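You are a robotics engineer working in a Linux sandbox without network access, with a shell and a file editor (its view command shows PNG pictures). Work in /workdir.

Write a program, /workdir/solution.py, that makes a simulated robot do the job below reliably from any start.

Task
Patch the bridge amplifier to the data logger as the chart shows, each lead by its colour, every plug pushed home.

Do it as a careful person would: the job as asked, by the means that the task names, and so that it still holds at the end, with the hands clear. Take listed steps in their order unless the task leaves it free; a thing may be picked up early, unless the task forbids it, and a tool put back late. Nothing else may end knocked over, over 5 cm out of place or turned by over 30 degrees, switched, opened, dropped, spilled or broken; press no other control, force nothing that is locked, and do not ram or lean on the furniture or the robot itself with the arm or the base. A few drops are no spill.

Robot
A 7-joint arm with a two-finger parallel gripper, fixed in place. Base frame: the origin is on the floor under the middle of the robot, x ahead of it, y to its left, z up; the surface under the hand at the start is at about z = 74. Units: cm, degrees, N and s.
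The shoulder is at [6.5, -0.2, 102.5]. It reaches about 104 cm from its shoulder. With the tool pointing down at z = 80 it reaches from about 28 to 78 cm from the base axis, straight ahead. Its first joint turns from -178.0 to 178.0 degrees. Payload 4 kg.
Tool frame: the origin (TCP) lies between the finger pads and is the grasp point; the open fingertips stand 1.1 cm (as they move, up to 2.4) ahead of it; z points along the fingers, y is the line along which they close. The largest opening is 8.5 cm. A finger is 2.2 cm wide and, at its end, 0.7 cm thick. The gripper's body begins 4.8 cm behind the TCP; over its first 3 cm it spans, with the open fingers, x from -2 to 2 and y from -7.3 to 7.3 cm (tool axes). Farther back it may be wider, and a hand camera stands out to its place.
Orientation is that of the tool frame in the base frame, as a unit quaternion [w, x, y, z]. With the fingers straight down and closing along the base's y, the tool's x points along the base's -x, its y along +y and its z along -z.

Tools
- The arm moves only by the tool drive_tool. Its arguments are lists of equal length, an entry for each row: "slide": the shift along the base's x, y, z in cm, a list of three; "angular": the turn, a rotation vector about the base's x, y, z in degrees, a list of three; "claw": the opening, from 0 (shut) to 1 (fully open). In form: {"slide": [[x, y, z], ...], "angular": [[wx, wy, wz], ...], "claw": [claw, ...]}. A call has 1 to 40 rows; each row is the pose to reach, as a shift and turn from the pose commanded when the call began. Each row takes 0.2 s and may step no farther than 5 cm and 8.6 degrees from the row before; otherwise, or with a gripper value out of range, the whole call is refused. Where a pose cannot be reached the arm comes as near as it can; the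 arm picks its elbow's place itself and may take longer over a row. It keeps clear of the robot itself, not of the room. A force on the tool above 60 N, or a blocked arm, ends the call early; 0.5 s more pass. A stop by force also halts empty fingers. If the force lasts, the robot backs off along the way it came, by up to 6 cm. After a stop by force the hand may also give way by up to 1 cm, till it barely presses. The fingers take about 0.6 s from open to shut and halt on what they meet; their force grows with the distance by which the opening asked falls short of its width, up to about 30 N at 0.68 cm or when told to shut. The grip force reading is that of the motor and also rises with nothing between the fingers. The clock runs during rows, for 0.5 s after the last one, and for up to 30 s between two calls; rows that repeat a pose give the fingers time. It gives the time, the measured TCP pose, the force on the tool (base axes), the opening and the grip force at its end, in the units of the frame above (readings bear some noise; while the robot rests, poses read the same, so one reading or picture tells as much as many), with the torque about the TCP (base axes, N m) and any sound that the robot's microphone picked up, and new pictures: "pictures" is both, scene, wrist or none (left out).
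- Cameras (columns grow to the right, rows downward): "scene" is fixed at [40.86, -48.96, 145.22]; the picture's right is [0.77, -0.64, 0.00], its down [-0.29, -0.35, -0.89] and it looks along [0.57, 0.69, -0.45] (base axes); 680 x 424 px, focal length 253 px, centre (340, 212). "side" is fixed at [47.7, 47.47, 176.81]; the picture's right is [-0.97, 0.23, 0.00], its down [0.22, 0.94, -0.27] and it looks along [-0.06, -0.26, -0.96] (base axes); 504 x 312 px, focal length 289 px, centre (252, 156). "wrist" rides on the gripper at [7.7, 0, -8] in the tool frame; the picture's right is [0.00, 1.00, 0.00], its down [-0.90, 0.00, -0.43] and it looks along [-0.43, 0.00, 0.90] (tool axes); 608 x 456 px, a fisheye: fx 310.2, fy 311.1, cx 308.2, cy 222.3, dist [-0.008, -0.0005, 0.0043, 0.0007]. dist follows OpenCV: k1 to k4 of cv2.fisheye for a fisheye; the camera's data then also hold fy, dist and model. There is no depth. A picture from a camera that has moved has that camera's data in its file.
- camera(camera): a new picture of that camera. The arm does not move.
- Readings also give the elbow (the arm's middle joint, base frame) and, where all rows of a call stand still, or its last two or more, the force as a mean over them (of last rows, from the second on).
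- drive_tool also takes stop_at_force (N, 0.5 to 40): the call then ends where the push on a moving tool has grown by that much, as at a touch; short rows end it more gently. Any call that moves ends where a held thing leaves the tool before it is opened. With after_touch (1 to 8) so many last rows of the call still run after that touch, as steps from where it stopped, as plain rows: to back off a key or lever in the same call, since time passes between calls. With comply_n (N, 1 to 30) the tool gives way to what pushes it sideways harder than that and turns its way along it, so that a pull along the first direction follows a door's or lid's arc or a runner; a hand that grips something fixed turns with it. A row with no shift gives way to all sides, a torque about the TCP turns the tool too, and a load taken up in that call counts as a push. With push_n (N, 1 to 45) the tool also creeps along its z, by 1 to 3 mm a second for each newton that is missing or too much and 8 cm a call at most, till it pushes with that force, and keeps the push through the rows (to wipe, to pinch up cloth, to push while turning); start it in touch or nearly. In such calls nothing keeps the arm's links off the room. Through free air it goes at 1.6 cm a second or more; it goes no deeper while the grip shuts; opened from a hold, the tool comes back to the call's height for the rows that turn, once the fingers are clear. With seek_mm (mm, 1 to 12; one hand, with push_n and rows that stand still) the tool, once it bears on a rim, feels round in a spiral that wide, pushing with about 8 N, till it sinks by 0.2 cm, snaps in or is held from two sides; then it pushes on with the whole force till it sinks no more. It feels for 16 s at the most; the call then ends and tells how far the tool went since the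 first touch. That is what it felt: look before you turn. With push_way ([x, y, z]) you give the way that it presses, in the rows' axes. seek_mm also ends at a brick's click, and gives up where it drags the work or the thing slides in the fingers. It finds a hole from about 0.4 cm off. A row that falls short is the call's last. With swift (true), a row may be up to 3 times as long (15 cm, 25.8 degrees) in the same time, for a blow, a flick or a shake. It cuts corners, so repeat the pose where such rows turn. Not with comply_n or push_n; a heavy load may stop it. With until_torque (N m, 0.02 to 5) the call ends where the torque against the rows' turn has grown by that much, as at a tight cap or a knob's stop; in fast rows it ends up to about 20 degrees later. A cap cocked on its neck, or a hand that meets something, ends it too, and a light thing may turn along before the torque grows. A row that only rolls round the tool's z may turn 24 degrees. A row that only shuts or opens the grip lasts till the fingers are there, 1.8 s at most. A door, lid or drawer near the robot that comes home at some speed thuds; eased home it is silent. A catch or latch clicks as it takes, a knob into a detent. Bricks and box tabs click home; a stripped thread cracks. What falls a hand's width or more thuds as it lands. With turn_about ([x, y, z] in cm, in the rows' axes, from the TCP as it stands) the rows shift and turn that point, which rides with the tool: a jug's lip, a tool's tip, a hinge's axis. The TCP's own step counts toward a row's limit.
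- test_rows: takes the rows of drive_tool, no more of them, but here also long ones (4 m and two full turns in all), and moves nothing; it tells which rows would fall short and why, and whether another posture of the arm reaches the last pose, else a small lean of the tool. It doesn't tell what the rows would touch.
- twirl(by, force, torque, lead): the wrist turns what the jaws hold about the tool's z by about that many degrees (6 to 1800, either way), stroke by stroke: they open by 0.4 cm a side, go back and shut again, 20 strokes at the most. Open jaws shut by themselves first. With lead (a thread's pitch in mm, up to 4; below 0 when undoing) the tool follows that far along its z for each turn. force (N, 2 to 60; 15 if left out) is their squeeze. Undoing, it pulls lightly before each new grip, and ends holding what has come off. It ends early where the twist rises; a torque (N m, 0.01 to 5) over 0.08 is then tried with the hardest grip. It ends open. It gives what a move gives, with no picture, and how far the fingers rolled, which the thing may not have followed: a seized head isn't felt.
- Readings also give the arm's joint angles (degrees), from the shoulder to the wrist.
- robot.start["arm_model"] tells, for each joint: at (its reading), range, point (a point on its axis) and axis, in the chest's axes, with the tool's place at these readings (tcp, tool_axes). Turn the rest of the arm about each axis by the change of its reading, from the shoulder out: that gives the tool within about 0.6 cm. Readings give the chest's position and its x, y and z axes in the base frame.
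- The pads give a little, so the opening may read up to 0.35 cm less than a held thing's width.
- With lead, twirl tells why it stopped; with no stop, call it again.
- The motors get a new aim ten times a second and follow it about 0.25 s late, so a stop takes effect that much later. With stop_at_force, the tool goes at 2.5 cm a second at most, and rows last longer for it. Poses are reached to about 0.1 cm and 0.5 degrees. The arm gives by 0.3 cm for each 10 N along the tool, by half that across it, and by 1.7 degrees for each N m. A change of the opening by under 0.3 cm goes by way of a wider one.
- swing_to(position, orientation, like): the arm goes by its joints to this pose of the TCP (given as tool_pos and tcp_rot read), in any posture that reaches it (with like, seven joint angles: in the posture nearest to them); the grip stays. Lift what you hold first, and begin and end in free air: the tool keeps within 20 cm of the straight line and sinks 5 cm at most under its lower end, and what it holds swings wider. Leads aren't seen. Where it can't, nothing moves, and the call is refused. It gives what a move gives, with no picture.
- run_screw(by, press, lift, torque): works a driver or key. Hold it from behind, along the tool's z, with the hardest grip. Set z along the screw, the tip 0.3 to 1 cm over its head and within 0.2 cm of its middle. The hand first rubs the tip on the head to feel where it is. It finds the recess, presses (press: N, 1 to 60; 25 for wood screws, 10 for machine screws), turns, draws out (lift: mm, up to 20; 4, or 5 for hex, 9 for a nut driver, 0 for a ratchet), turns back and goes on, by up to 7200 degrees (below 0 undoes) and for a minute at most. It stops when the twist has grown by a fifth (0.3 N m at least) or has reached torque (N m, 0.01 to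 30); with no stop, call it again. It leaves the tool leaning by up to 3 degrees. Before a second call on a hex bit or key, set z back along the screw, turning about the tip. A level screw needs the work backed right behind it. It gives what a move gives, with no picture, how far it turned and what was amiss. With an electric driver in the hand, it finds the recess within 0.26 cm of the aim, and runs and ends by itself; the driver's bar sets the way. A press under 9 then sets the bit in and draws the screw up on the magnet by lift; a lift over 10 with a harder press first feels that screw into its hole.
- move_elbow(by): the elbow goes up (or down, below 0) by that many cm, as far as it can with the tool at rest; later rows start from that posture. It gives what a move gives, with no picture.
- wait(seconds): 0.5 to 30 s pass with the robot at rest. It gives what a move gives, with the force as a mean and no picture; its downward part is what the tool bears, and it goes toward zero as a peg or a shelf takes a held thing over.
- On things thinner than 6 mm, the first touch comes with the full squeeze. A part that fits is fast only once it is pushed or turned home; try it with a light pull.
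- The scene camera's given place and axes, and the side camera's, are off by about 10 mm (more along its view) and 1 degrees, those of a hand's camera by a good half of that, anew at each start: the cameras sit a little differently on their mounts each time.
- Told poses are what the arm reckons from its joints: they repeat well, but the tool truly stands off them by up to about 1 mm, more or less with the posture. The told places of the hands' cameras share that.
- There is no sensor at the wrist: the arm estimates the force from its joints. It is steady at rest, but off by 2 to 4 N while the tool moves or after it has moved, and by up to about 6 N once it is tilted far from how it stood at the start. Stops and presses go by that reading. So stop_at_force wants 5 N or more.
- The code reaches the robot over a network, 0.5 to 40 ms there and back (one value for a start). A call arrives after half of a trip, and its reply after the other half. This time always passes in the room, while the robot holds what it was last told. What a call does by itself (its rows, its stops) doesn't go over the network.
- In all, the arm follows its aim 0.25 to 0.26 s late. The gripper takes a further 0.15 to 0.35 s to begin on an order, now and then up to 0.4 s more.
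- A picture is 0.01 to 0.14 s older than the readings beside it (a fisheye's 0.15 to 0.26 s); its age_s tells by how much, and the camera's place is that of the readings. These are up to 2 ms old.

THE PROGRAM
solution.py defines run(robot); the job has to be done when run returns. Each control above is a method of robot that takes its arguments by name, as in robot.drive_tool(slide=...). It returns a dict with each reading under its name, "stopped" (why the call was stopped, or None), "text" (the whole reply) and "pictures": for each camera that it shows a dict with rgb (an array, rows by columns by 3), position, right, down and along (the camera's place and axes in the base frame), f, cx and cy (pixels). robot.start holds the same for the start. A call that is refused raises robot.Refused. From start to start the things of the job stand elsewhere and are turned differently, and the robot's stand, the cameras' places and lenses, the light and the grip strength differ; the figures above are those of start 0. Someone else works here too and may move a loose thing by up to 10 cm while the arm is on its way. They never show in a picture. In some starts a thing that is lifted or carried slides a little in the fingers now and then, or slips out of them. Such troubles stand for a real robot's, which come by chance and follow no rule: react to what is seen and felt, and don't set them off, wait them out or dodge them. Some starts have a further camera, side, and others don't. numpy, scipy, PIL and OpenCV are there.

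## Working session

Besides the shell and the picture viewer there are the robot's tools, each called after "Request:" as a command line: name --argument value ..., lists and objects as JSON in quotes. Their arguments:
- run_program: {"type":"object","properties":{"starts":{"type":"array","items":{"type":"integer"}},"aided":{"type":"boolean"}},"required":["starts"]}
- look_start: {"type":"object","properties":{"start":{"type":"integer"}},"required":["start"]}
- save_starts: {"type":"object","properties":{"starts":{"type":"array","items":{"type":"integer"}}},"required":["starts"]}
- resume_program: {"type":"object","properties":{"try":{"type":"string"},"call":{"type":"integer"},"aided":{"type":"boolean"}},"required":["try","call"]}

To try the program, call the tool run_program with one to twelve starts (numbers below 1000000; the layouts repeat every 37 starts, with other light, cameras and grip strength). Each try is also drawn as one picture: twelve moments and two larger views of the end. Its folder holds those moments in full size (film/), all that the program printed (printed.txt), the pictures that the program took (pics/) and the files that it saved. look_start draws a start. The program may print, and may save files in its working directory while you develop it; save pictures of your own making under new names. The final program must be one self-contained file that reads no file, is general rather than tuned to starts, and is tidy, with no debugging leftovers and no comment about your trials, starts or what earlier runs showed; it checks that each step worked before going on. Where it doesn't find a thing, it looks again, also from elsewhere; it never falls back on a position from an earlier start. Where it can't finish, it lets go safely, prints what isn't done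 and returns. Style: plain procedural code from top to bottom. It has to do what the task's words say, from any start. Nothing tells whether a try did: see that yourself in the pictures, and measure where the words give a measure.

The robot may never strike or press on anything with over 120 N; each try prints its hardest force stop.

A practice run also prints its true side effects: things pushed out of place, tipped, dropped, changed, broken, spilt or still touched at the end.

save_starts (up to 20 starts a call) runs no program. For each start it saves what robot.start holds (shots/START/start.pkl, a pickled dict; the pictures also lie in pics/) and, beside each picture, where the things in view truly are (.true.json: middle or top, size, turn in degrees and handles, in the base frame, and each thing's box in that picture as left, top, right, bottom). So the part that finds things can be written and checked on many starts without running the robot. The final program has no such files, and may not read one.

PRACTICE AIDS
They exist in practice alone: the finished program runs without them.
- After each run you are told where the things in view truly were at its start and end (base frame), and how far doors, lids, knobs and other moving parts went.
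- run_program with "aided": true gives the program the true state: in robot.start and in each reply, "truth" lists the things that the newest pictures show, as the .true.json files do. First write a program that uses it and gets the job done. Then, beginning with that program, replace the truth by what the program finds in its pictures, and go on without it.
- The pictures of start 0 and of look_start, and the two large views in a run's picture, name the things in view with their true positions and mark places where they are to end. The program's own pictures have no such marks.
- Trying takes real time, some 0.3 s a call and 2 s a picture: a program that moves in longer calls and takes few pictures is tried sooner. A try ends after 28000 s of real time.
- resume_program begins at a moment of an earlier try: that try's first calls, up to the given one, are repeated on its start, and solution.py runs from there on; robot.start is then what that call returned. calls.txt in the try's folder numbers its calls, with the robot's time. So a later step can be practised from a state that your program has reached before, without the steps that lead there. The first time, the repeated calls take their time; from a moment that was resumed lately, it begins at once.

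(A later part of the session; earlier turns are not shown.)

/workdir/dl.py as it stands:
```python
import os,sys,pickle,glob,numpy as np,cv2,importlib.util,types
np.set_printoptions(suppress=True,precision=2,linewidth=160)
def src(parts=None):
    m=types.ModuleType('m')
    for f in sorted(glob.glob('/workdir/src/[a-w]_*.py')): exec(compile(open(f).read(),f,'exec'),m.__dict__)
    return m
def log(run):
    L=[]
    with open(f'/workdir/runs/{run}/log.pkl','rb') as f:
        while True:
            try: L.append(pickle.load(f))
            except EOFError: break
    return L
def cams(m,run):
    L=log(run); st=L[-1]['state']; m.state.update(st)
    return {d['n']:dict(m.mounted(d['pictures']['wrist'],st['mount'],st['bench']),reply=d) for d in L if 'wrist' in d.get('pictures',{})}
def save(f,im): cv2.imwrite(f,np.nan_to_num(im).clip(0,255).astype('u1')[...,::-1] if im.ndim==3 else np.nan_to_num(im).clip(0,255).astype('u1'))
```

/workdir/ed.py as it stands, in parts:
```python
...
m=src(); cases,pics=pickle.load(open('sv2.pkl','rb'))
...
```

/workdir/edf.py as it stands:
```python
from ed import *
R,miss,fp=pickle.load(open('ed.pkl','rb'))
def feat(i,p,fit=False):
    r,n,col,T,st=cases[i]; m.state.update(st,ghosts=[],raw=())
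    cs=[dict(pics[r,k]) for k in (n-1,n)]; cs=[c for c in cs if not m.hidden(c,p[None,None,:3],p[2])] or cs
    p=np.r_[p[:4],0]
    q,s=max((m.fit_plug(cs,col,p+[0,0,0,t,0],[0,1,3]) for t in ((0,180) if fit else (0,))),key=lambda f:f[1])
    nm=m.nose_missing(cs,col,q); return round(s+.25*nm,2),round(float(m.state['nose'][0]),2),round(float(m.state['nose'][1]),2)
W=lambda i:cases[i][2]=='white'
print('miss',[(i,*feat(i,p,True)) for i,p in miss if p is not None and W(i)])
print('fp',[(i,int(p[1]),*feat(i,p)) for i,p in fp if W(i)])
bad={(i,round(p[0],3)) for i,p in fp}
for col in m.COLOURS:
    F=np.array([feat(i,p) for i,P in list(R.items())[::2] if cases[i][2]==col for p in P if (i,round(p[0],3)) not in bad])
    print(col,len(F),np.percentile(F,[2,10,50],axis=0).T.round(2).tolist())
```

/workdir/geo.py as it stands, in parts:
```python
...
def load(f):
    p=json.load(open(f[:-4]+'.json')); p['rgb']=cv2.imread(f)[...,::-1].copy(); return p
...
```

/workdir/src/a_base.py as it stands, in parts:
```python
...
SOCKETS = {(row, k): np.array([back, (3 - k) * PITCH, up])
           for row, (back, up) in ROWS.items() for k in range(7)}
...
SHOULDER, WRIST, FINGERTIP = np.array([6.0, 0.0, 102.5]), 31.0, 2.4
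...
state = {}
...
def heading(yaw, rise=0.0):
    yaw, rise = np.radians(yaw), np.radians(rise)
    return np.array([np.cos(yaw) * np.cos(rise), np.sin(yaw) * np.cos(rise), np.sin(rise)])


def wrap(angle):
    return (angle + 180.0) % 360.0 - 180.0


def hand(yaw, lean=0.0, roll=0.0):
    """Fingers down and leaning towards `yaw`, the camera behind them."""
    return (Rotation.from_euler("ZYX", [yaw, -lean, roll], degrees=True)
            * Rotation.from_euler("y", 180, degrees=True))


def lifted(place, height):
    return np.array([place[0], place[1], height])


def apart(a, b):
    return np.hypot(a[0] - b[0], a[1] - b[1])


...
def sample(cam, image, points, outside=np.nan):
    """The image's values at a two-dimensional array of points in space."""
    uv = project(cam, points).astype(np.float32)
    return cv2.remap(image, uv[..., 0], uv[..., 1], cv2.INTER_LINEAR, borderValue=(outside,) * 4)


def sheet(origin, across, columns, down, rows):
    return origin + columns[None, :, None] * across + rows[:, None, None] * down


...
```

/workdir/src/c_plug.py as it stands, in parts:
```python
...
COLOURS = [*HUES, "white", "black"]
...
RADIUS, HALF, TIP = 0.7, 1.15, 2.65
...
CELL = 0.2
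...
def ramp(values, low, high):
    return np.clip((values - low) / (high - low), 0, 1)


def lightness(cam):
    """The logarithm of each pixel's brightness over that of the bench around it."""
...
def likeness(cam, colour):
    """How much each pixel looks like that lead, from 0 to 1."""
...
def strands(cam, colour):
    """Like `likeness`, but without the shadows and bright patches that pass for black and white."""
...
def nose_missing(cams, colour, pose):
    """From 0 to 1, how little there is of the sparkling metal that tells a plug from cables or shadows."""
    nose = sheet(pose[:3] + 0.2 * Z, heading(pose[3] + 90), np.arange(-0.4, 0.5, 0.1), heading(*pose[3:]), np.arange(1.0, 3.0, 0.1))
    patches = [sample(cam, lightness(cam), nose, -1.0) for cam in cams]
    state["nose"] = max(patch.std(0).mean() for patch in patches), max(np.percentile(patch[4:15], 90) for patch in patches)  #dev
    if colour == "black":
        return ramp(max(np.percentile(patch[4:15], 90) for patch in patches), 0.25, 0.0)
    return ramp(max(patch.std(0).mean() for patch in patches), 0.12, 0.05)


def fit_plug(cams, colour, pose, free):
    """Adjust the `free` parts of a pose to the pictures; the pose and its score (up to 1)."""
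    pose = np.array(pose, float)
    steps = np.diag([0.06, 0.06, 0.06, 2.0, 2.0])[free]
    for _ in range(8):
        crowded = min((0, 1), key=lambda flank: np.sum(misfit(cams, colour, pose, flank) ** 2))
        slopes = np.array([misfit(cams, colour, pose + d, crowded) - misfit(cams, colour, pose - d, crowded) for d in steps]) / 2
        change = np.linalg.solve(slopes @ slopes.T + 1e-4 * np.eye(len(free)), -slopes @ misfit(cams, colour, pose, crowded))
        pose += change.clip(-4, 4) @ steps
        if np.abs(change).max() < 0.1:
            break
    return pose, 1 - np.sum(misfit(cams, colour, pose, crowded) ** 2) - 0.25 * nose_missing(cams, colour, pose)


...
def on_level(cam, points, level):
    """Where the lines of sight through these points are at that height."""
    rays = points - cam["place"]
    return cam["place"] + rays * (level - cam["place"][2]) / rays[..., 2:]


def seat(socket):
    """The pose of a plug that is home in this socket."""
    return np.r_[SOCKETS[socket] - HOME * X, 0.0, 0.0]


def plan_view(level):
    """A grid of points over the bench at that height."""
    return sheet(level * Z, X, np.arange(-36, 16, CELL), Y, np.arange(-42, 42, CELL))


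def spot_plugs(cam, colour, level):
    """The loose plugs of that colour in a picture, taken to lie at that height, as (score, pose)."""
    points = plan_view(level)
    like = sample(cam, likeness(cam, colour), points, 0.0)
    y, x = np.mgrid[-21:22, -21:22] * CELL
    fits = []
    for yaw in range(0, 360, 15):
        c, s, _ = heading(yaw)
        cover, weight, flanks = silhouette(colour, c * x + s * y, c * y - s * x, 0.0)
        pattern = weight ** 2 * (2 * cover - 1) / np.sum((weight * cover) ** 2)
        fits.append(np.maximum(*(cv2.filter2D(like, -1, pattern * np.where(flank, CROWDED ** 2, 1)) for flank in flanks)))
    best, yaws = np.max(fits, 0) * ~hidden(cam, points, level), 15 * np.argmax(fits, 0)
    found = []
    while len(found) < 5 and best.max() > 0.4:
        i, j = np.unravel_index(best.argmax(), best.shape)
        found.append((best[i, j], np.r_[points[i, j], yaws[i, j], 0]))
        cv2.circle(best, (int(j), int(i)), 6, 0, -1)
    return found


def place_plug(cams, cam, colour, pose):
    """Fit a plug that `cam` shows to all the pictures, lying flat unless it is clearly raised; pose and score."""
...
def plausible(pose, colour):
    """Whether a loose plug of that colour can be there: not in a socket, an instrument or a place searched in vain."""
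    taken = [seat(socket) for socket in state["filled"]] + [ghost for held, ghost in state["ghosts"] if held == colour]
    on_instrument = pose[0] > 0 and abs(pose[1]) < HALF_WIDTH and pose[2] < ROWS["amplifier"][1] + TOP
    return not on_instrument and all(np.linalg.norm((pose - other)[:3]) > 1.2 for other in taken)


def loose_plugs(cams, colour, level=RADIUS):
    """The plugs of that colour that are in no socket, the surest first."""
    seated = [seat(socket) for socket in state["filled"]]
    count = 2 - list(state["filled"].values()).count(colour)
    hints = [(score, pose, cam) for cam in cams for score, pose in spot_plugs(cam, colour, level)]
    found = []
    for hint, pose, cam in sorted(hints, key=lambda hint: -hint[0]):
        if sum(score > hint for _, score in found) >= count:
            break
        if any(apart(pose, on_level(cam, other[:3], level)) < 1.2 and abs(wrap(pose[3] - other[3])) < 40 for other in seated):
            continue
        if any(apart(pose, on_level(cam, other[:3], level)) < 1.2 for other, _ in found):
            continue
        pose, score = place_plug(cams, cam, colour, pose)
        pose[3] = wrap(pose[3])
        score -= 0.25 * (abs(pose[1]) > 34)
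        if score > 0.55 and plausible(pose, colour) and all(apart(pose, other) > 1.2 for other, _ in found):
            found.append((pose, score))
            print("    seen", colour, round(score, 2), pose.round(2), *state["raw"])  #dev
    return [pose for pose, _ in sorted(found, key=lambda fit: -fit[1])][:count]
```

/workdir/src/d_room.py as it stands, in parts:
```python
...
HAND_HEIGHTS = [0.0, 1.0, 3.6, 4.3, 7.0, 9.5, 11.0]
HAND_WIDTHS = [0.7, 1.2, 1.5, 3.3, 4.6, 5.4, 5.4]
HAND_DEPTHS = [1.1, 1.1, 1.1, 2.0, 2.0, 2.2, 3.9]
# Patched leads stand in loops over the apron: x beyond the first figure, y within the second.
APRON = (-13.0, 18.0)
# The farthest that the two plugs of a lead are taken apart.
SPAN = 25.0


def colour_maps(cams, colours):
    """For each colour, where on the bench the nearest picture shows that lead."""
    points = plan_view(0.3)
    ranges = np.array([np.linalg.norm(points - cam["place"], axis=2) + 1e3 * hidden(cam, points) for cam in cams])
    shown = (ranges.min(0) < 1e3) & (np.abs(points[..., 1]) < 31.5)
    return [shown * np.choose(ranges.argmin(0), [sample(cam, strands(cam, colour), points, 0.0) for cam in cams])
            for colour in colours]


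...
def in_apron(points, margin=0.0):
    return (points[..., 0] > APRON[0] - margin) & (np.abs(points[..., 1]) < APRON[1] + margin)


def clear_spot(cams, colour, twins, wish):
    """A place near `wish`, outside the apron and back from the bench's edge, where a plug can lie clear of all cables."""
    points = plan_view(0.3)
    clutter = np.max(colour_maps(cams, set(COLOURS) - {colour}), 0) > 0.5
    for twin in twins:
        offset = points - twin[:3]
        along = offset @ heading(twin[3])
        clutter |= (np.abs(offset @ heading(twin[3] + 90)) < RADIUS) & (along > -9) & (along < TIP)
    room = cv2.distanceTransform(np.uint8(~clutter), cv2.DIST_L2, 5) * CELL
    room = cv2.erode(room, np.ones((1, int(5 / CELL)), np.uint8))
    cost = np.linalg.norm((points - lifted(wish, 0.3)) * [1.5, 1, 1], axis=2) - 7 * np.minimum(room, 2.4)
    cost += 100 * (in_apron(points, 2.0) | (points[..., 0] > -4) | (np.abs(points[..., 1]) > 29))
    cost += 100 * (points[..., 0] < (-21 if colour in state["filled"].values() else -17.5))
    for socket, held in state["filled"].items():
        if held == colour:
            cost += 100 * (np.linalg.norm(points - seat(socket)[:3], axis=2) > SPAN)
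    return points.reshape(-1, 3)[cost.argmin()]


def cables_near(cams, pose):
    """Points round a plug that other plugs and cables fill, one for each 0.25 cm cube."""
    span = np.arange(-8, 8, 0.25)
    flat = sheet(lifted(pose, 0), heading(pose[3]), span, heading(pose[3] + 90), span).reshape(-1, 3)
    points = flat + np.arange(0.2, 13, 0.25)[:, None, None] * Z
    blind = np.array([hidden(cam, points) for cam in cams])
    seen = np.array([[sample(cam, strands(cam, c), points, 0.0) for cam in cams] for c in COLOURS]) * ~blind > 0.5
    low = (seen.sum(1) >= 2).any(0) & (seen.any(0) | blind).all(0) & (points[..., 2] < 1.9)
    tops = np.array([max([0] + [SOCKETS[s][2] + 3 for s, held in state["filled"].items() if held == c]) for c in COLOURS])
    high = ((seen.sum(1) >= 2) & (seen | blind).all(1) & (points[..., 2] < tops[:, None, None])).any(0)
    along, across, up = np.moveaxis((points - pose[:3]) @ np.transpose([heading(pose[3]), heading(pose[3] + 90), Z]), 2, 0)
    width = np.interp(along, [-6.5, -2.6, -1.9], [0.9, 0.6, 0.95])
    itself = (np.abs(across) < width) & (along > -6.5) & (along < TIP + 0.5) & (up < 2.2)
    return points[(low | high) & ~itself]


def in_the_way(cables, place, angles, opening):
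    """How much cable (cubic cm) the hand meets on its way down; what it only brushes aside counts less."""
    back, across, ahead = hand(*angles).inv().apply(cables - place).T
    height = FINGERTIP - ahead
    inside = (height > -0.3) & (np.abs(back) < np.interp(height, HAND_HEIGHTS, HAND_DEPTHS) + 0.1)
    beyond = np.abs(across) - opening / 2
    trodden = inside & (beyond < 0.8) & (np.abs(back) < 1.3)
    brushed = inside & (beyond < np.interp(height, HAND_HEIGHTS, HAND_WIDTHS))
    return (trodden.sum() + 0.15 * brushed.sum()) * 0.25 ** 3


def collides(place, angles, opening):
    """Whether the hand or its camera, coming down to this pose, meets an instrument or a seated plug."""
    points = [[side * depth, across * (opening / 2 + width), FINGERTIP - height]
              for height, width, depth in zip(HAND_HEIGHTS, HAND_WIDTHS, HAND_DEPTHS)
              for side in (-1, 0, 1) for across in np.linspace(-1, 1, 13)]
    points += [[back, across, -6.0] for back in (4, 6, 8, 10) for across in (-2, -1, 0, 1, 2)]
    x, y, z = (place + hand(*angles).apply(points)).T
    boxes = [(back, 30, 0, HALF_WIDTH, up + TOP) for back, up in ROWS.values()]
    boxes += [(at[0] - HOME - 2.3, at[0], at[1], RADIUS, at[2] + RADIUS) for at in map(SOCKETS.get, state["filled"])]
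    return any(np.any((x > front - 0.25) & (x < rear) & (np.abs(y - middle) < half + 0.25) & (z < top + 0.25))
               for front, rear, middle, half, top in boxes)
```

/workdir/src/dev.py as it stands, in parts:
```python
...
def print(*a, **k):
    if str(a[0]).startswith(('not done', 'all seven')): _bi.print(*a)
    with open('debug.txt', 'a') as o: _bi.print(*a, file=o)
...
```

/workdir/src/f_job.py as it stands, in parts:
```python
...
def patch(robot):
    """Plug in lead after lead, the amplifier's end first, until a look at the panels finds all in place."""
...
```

View /workdir/v/a.png

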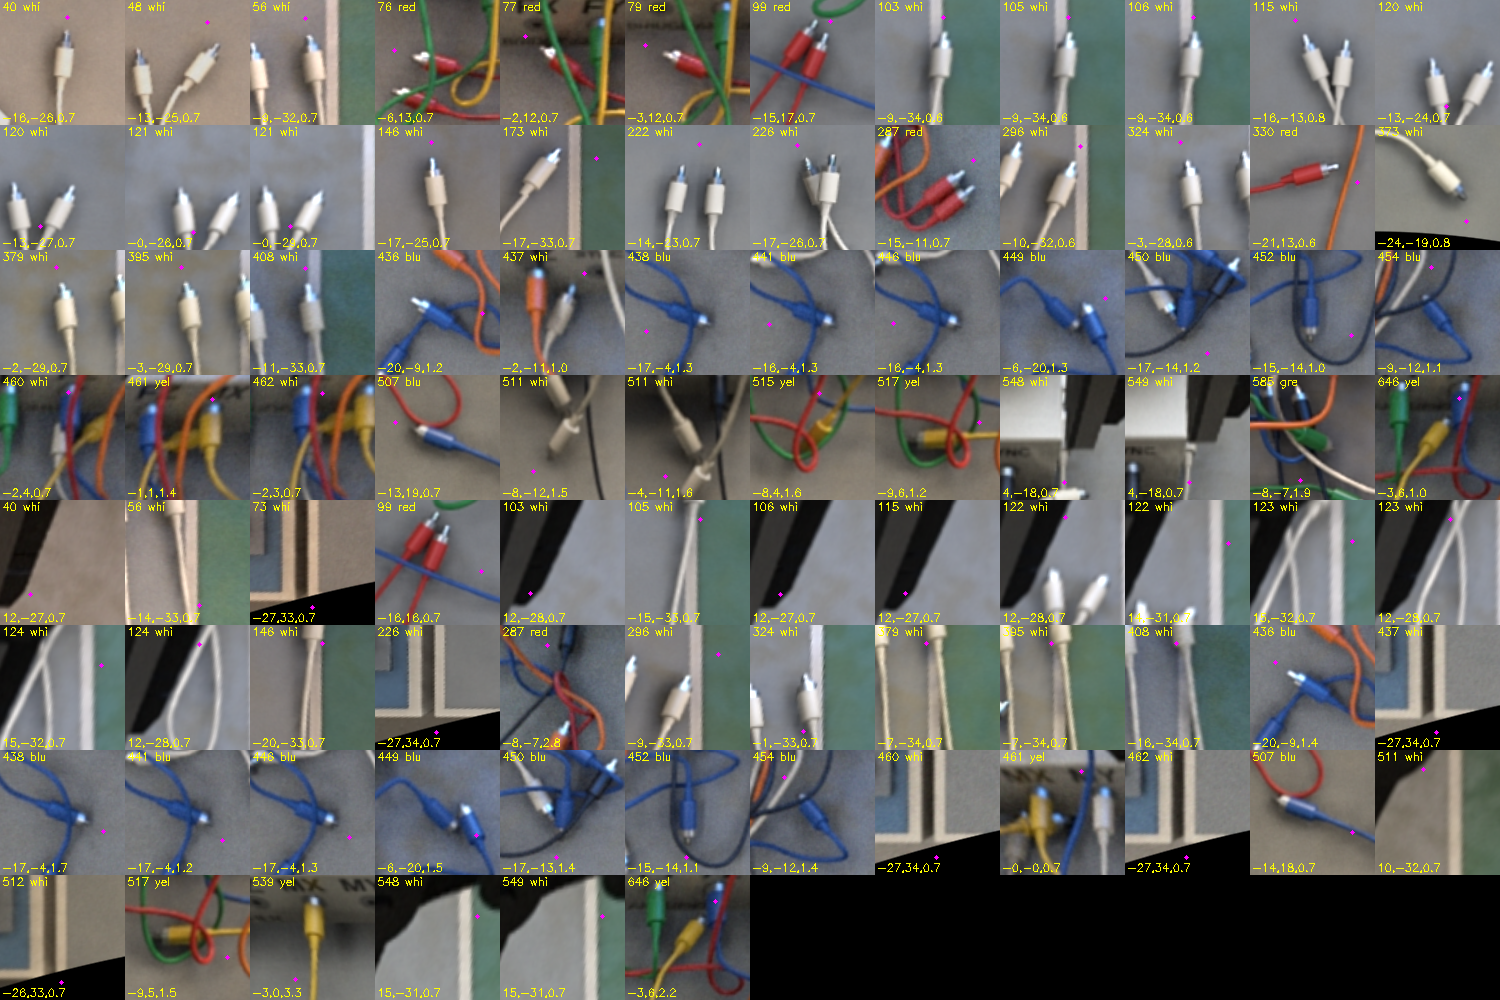

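```bash
cd /workdir; python - <<'E'
s=open('src/c_plug.py').read()
s=s.replace('''    patches = [sample(cam, lightness(cam), nose, -1.0) for cam in cams]
''','''    patches = [sample(cam, lightness(cam), nose) for cam in cams]
    patches = [patch for patch in patches if not np.isnan(patch).any()] or [np.zeros((20, 9))]
''')
s=s.replace("return ramp(max(np.percentile(patch[4:15], 90) for patch in patches), 0.25, 0.0)","return 0.5 * ramp(max(np.percentile(patch[4:15], 90) for patch in patches), 0.25, 0.0)")
s=s.replace("for patch in patches), 0.12, 0.05)","for patch in patches), 0.13, 0.02)")
s=s.replace("- 0.25 * nose_missing","- 0.4 * nose_missing")
s=s.replace("while len(found) < 5 and best.max() > 0.4:","while len(found) < 14 and best.max() > 0.45:")
s=s.replace("np.arange(-36, 16, CELL)","np.arange(-36, 12, CELL)")
s=s.replace("score -= 0.25 * (abs(pose[1]) > 34)","score -= 0.1 * (abs(pose[1]) > 31) + 0.15 * (abs(pose[1]) > 35) + 0.1 * (pose[0] > 7)")
open('src/c_plug.py','w').write(s)
E
sed -i 's/s+.25\*nm/s+.4*nm/' edf.py
python ed.py 1;  python edf.py | sed 's/np.float64//g;s/(\([-0-9.]*\))/\1/g' | head -2
```

```text
1171 miss 48 fp 29 296s
Counter({'white': 23, 'blue': 9, 'red': 7, 'yellow': 4, 'black': 3, 'orange': 1, 'green': 1}) Counter({'white': 13, 'blue': 9, 'yellow': 4, 'red': 3})
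miss [(5, 0.75, 0.08, 0.45), (12, 0.78, 0.07, 0.13), (48, 0.6, 0.13, 0.28), (120, 0.34, 0.14, 0.49), (120, 0.35, 0.16, 0.49), (121, 0.49, 0.17, 0.55), (121, 0.31, 0.12, 0.55), (173, 0.35, 0.14, 0.01), (222, 0.67, 0.07, 0.11), (226, 0.41, 0.12, 0.22), (296, 0.79, 0.14, 0.81), (324, 0.8, 0.17, 0.48), (373, 0.5, 0.13, -0.03), (379, 0.76, 0.12, 0.51), (395, 0.77, 0.12, 0.51), (437, 0.43, 0.25, 0.34), (460, 0.36, 0.38, -0.15), (462, 0.19, 0.32, -0.04), (511, 0.45, 0.17, -0.2), (511, 0.32, 0.22, -0.32), (548, 0.53, 0.11, 0.27), (549, 0.41, 0.09, 0.29), (594, 0.67, 0.23, 0.45)]
fp [(5, -32, 0.71, 0.16, 0.29), (12, -33, 0.7, 0.12, 0.38), (122, -28, 0.9, 0.55, 0.17), (122, -28, 0.74, 0.08, -0.03), (123, -28, 0.69, 0.49, 0.35), (124, -27, 0.67, 0.45, 0.09), (226, -27, 0.61, 0.22, -0.51), (296, -32, 0.72, 0.18, 0.33), (324, -33, 0.76, 0.21, 0.68), (379, -33, 0.73, 0.14, 0.45), (395, -33, 0.7, 0.15, 0.34), (437, -25, 0.85, 0.16, 0.43), (594, -33, 0.7, 0.15, 0.07)]
```

```bash
cd /workdir; cat > edw.py <<'E'
from ed import *
R,miss,fp=pickle.load(open('ed.pkl','rb'))
ids=list(map(int,sys.argv[1].split(',')))
out=[];cell=.06;Rr=5
rows=[[],[],[]]
for i in ids:
    r,n,col,T,st=cases[i]; m.state.update(st)
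    p=next((p for j,p in miss if j==i),None)
    if p is None: p=min(T,key=lambda t:t[1])
    c=dict(min((pics[r,k] for k in (n-1,n)),key=lambda c:abs(c['place'][1]-p[1])))
    P=m.sheet(p[:3],-m.Y,np.arange(-Rr,Rr,cell),-m.X,np.arange(-Rr,Rr,cell))
    im=(m.sample(c,c['rgb'].astype('f4'),P,0.)*120/np.median(c['rgb'][:200])).clip(0,255).astype('u1')
    for f in R[i]:
        q=m.on_level(c,f[:3],p[2]); a=np.int32((Rr-(q-p[:3])[1::-1])/cell); cv2.line(im,a,np.int32(a-2*m.heading(f[3])[1::-1]/cell),(255,0,255))
    cv2.putText(im,f'{i}',(2,10),0,.36,(255,255,0)); rows[0].append(im)
    rows[1].append(np.dstack([m.sample(c,m.likeness(c,col),P,0.)*255]*3))
    rows[2].append(np.dstack([m.sample(c,m.lightness(c),P,0.)*200+90]*3))
save('v/a.png',np.vstack([np.hstack(r) for r in rows]))
E
python edw.py 5,12,48,222,296,324,379,594,373
```

```text
(no output)
```

View /workdir/v/a.png

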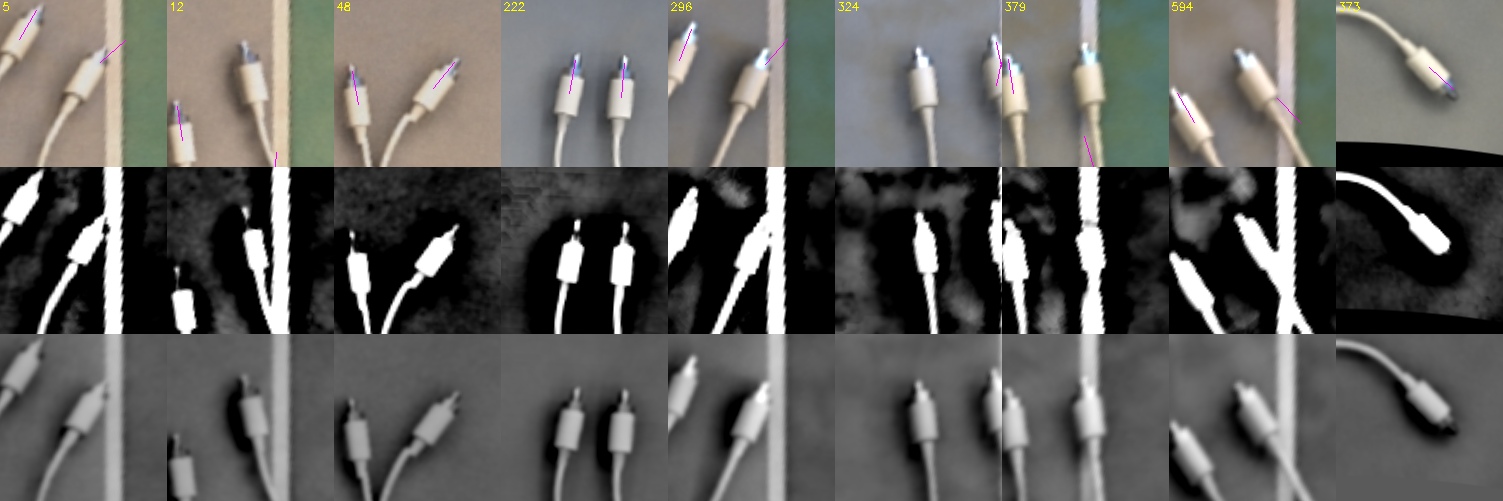

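```bash
cd /workdir; python - <<'E'
s=open('src/c_plug.py').read()
a=s.index('def loose_plugs')
s=s[:a]+'''def overlapping(pose, other):
    """Whether two plugs would share the same room."""
    spines = [plug[:3] + np.outer([-1.1, -0.4, 0.4, 1.1], heading(*plug[3:])) for plug in (pose, other)]
    return apart(pose, other) < 1.1 or np.linalg.norm(spines[0][:, None] - spines[1], axis=2).min() < 0.8


def loose_plugs(cams, colour, level=RADIUS):
    """The plugs of that colour that are in no socket, the surest first."""
    seated = [seat(socket) for socket in state["filled"]]
    count = 2 - list(state["filled"].values()).count(colour)
    hints = [(score, pose, cam) for cam in cams for score, pose in spot_plugs(cam, colour, level)]
    found = []
    for hint, pose, cam in sorted(hints, key=lambda hint: -hint[0]):
        if sum(score > hint for _, score in found) >= count:
            break
        if any(apart(pose, on_level(cam, other[:3], level)) < 1.2 and abs(wrap(pose[3] - other[3])) < 40 for other in seated):
            continue
        if any(apart(pose, on_level(cam, other[:3], level)) < 1.0 for other, _ in found):
            continue
        pose, score = place_plug(cams, cam, colour, pose)
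        pose[3] = wrap(pose[3])
        score -= 0.1 * (abs(pose[1]) > 31) + 0.15 * (abs(pose[1]) > 35) + 0.1 * (pose[0] > 7)
        if score > max([0.55] + [rival for other, rival in found if overlapping(pose, other)]) and plausible(pose, colour):
            found = [fit for fit in found if not overlapping(pose, fit[0])] + [(pose, score)]
            print("    seen", colour, round(score, 2), pose.round(2), *state["raw"])  #dev
    return [pose for pose, _ in sorted(found, key=lambda fit: -fit[1])][:count]


def cable_behind(cams, colour, pose):
    """Poses along a lying plug's cable, every 0.5 cm from its tail on, as far as an arc fits the pictures."""
    lengths = np.arange(0, 9.1, 0.5)
    kinks, bends = np.reshape(np.meshgrid(np.arange(-24, 25, 4), np.arange(-16, 17, 1)), (2, -1, 1))
    yaws = pose[3] + kinks + bends * lengths
    arcs = pose[:3] - 1.5 * heading(pose[3]) - 0.5 * np.cumsum(np.moveaxis(heading(yaws, 0 * yaws), 0, 2), 1)
    arcs[..., 2] = np.interp(lengths, [0, 5], [pose[2], 0.3])
    seen = np.sort([sample(cam, strands(cam, colour), arcs, 0.0) for cam in cams], 0)[-2]
    gains = np.cumsum(seen - 0.4, 1) - 0.02 * np.abs(kinks) - 0.03 * np.abs(bends)
    best, end = np.unravel_index(gains.argmax(), gains.shape)
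    return np.c_[arcs[best], yaws[best], 0 * lengths][:end + 1]
'''
open('src/c_plug.py','w').write(s)

s=open('src/d_room.py').read()
s=s.replace("(np.abs(points[..., 1]) < 31.5)","(np.abs(points[..., 1]) < 31.5) & (points[..., 0] > EDGE + 0.5)")
s=s.replace('''APRON = (-13.0, 18.0)
''','''APRON = (-13.0, 18.0)
# The bench's front edge.
EDGE = -30.0
''')
a=s.index('def clear_spot'); b=s.index('def cables_near')
s=s[:a]+'''def clear_spot(colour, twins, wish):
    """A place near `wish`, between the apron and the bench's edge, where a plug lies clear and crosses no twin."""
    points = plan_view(0.3)
    clutter = np.max(colour_maps(state["survey"], set(COLOURS) - {colour}), 0) > 0.5
    room = cv2.distanceTransform(np.uint8(~clutter), cv2.DIST_L2, 5) * CELL
    room = cv2.erode(room, np.ones((1, int(5 / CELL)), np.uint8))
    cost = np.linalg.norm((points - lifted(wish, 0.3)) * [1.5, 1, 1], axis=2) - 4.5 * np.minimum(room, 2.4)
    cost += 100 * (in_apron(points, 2.0) | (points[..., 0] > -4) | (np.abs(points[..., 1]) > 30))
    cost += 100 * (points[..., 0] < (-21 if anchors(colour) else -17.5))
    for socket in anchors(colour):
        cost += 100 * (np.linalg.norm(points - seat(socket)[:3], axis=2) > SPAN)
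    for twin in twins:
        side = np.sign(wish[1] - twin[1])
        cost += 5 * np.clip(max(side * twin[1] + 4, side * wish[1] - 2.5) - side * points[..., 1], 0, None)
    return points.reshape(-1, 3)[cost.argmin()]


'''+s[b:]
s=s.replace('''    along, across, up = np.moveaxis((points - pose[:3]) @ np.transpose([heading(pose[3]), heading(pose[3] + 90), Z]), 2, 0)
    width = np.interp(along, [-6.5, -2.6, -1.9], [0.9, 0.6, 0.95])
    itself = (np.abs(across) < width) & (along > -6.5) & (along < TIP + 0.5) & (up < 2.2)
    return points[(low | high) & ~itself]
''','''    plugs = np.zeros_like(low)
    for other in sum(state["plugs"].values(), []):
        if 1.1 < apart(other, pose) < 10:
            along, across, up = beside(other, points)
            plugs |= (np.hypot(across, up) < RADIUS) & (along > -HALF) & (along < TIP)
    along, across, up = beside(pose, points)
    itself = (np.abs(across) < 0.95) & (along > -2.2) & (along < TIP + 0.5)
    for spot in cable:
        itself |= np.linalg.norm((points - spot[:3])[..., :2], axis=2) < 0.7
    return np.r_[points[(low | high) & ~(itself & (up < 2.2))], points[plugs]]
''')
s=s.replace('''def cables_near(cams, pose):
    """Points round a plug that other plugs and cables fill, one for each 0.25 cm cube."""
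    span = np.arange(-8, 8, 0.25)
    flat = sheet(lifted(pose, 0), heading(pose[3]), span, heading(pose[3] + 90), span).reshape(-1, 3)
''','''def beside(pose, points):
    """How far the points are ahead of, left of and over a plug."""
    return np.moveaxis((points - pose[:3]) @ np.transpose([heading(pose[3]), heading(pose[3] + 90), Z]), -1, 0)


def cables_near(cams, pose, cable):
    """Points round a plug and its cable that other plugs and cables fill, one for each 0.25 cm cube."""
    flat = sheet(lifted(pose, 0), heading(pose[3]), np.arange(-13, 8, 0.25), heading(pose[3] + 90), np.arange(-9, 9, 0.25)).reshape(-1, 3)
''')
s=s.replace('''    points = [[side * depth, across * (opening / 2 + width), FINGERTIP - height]
              for height, width, depth in zip(HAND_HEIGHTS, HAND_WIDTHS, HAND_DEPTHS)
              for side in (-1, 0, 1) for across in np.linspace(-1, 1, 13)]
    points += [[back, across, -6.0] for back in (4, 6, 8, 10) for across in (-2, -1, 0, 1, 2)]
    x, y, z = (place + hand(*angles).apply(points)).T
''','''    height, back, across = np.reshape(np.meshgrid(np.arange(0, 11.1, 0.4), (-1, 0, 1), np.linspace(-1, 1, 13)), (3, -1))
    body = np.c_[back * np.interp(height, HAND_HEIGHTS, HAND_DEPTHS),
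                 across * (opening / 2 + np.interp(height, HAND_HEIGHTS, HAND_WIDTHS)), FINGERTIP - height]
    camera = [[back, across, -6.0] for back in (4, 6, 8, 10) for across in (-2, -1, 0, 1, 2)]
    x, y, z = (place + hand(*angles).apply(np.r_[body, camera])).T
''')
s=s.replace("HAND_WIDTHS = [0.7, 1.2,","HAND_WIDTHS = [0.8, 1.2,").replace("trodden = inside & (beyond < 0.8)","trodden = inside & (beyond < 0.9)")
s=s.replace('''def colour_maps(''','''def anchors(colour):
    """The sockets that hold that lead's plugs."""
    return [socket for socket, held in state["filled"].items() if held == colour]


def colour_maps(''')
s=s.replace('''max([0] + [SOCKETS[s][2] + 3 for s, held in state["filled"].items() if held == c])''','''max([0] + [SOCKETS[socket][2] + 3 for socket in anchors(c)])''')
open('src/d_room.py','w').write(s)
E
python ed.py 3; cat ih2.py | head -30
```

```text
400 miss 17 fp 8 94s
Counter({'white': 8, 'blue': 4, 'red': 2, 'black': 1, 'orange': 1, 'green': 1}) Counter({'blue': 4, 'white': 3, 'red': 1})
from dl import *
m=src()
# ih2.py RUN:n ... in-hand crops
out=[]
cache={}
for a in sys.argv[1:]:
    r,ns=a.split(':')
    L=[d for d in log(r) if 'wrist' in d.get('pictures',{}) and d['grip_width']<1.9]
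    for n in ns.split(','):
        d=next(d for d in L if d['n']>=int(n))
        im=d['pictures']['wrist']['rgb']; g=110/np.median(im[:200])
        im=cv2.resize((im[130:330,238:378][::-1,::-1]*g).clip(0,255).astype('u1'),None,fx=1.5,fy=1.5)
        cv2.putText(im,str(d['n']),(4,18),0,.6,(255,255,0)); out.append(im)
n=min(8,len(out))
while len(out)%n: out.append(out[0]*0)
save('v/a.png',np.vstack([np.hstack(out[i:i+n]) for i in range(0,len(out),n)]))
```

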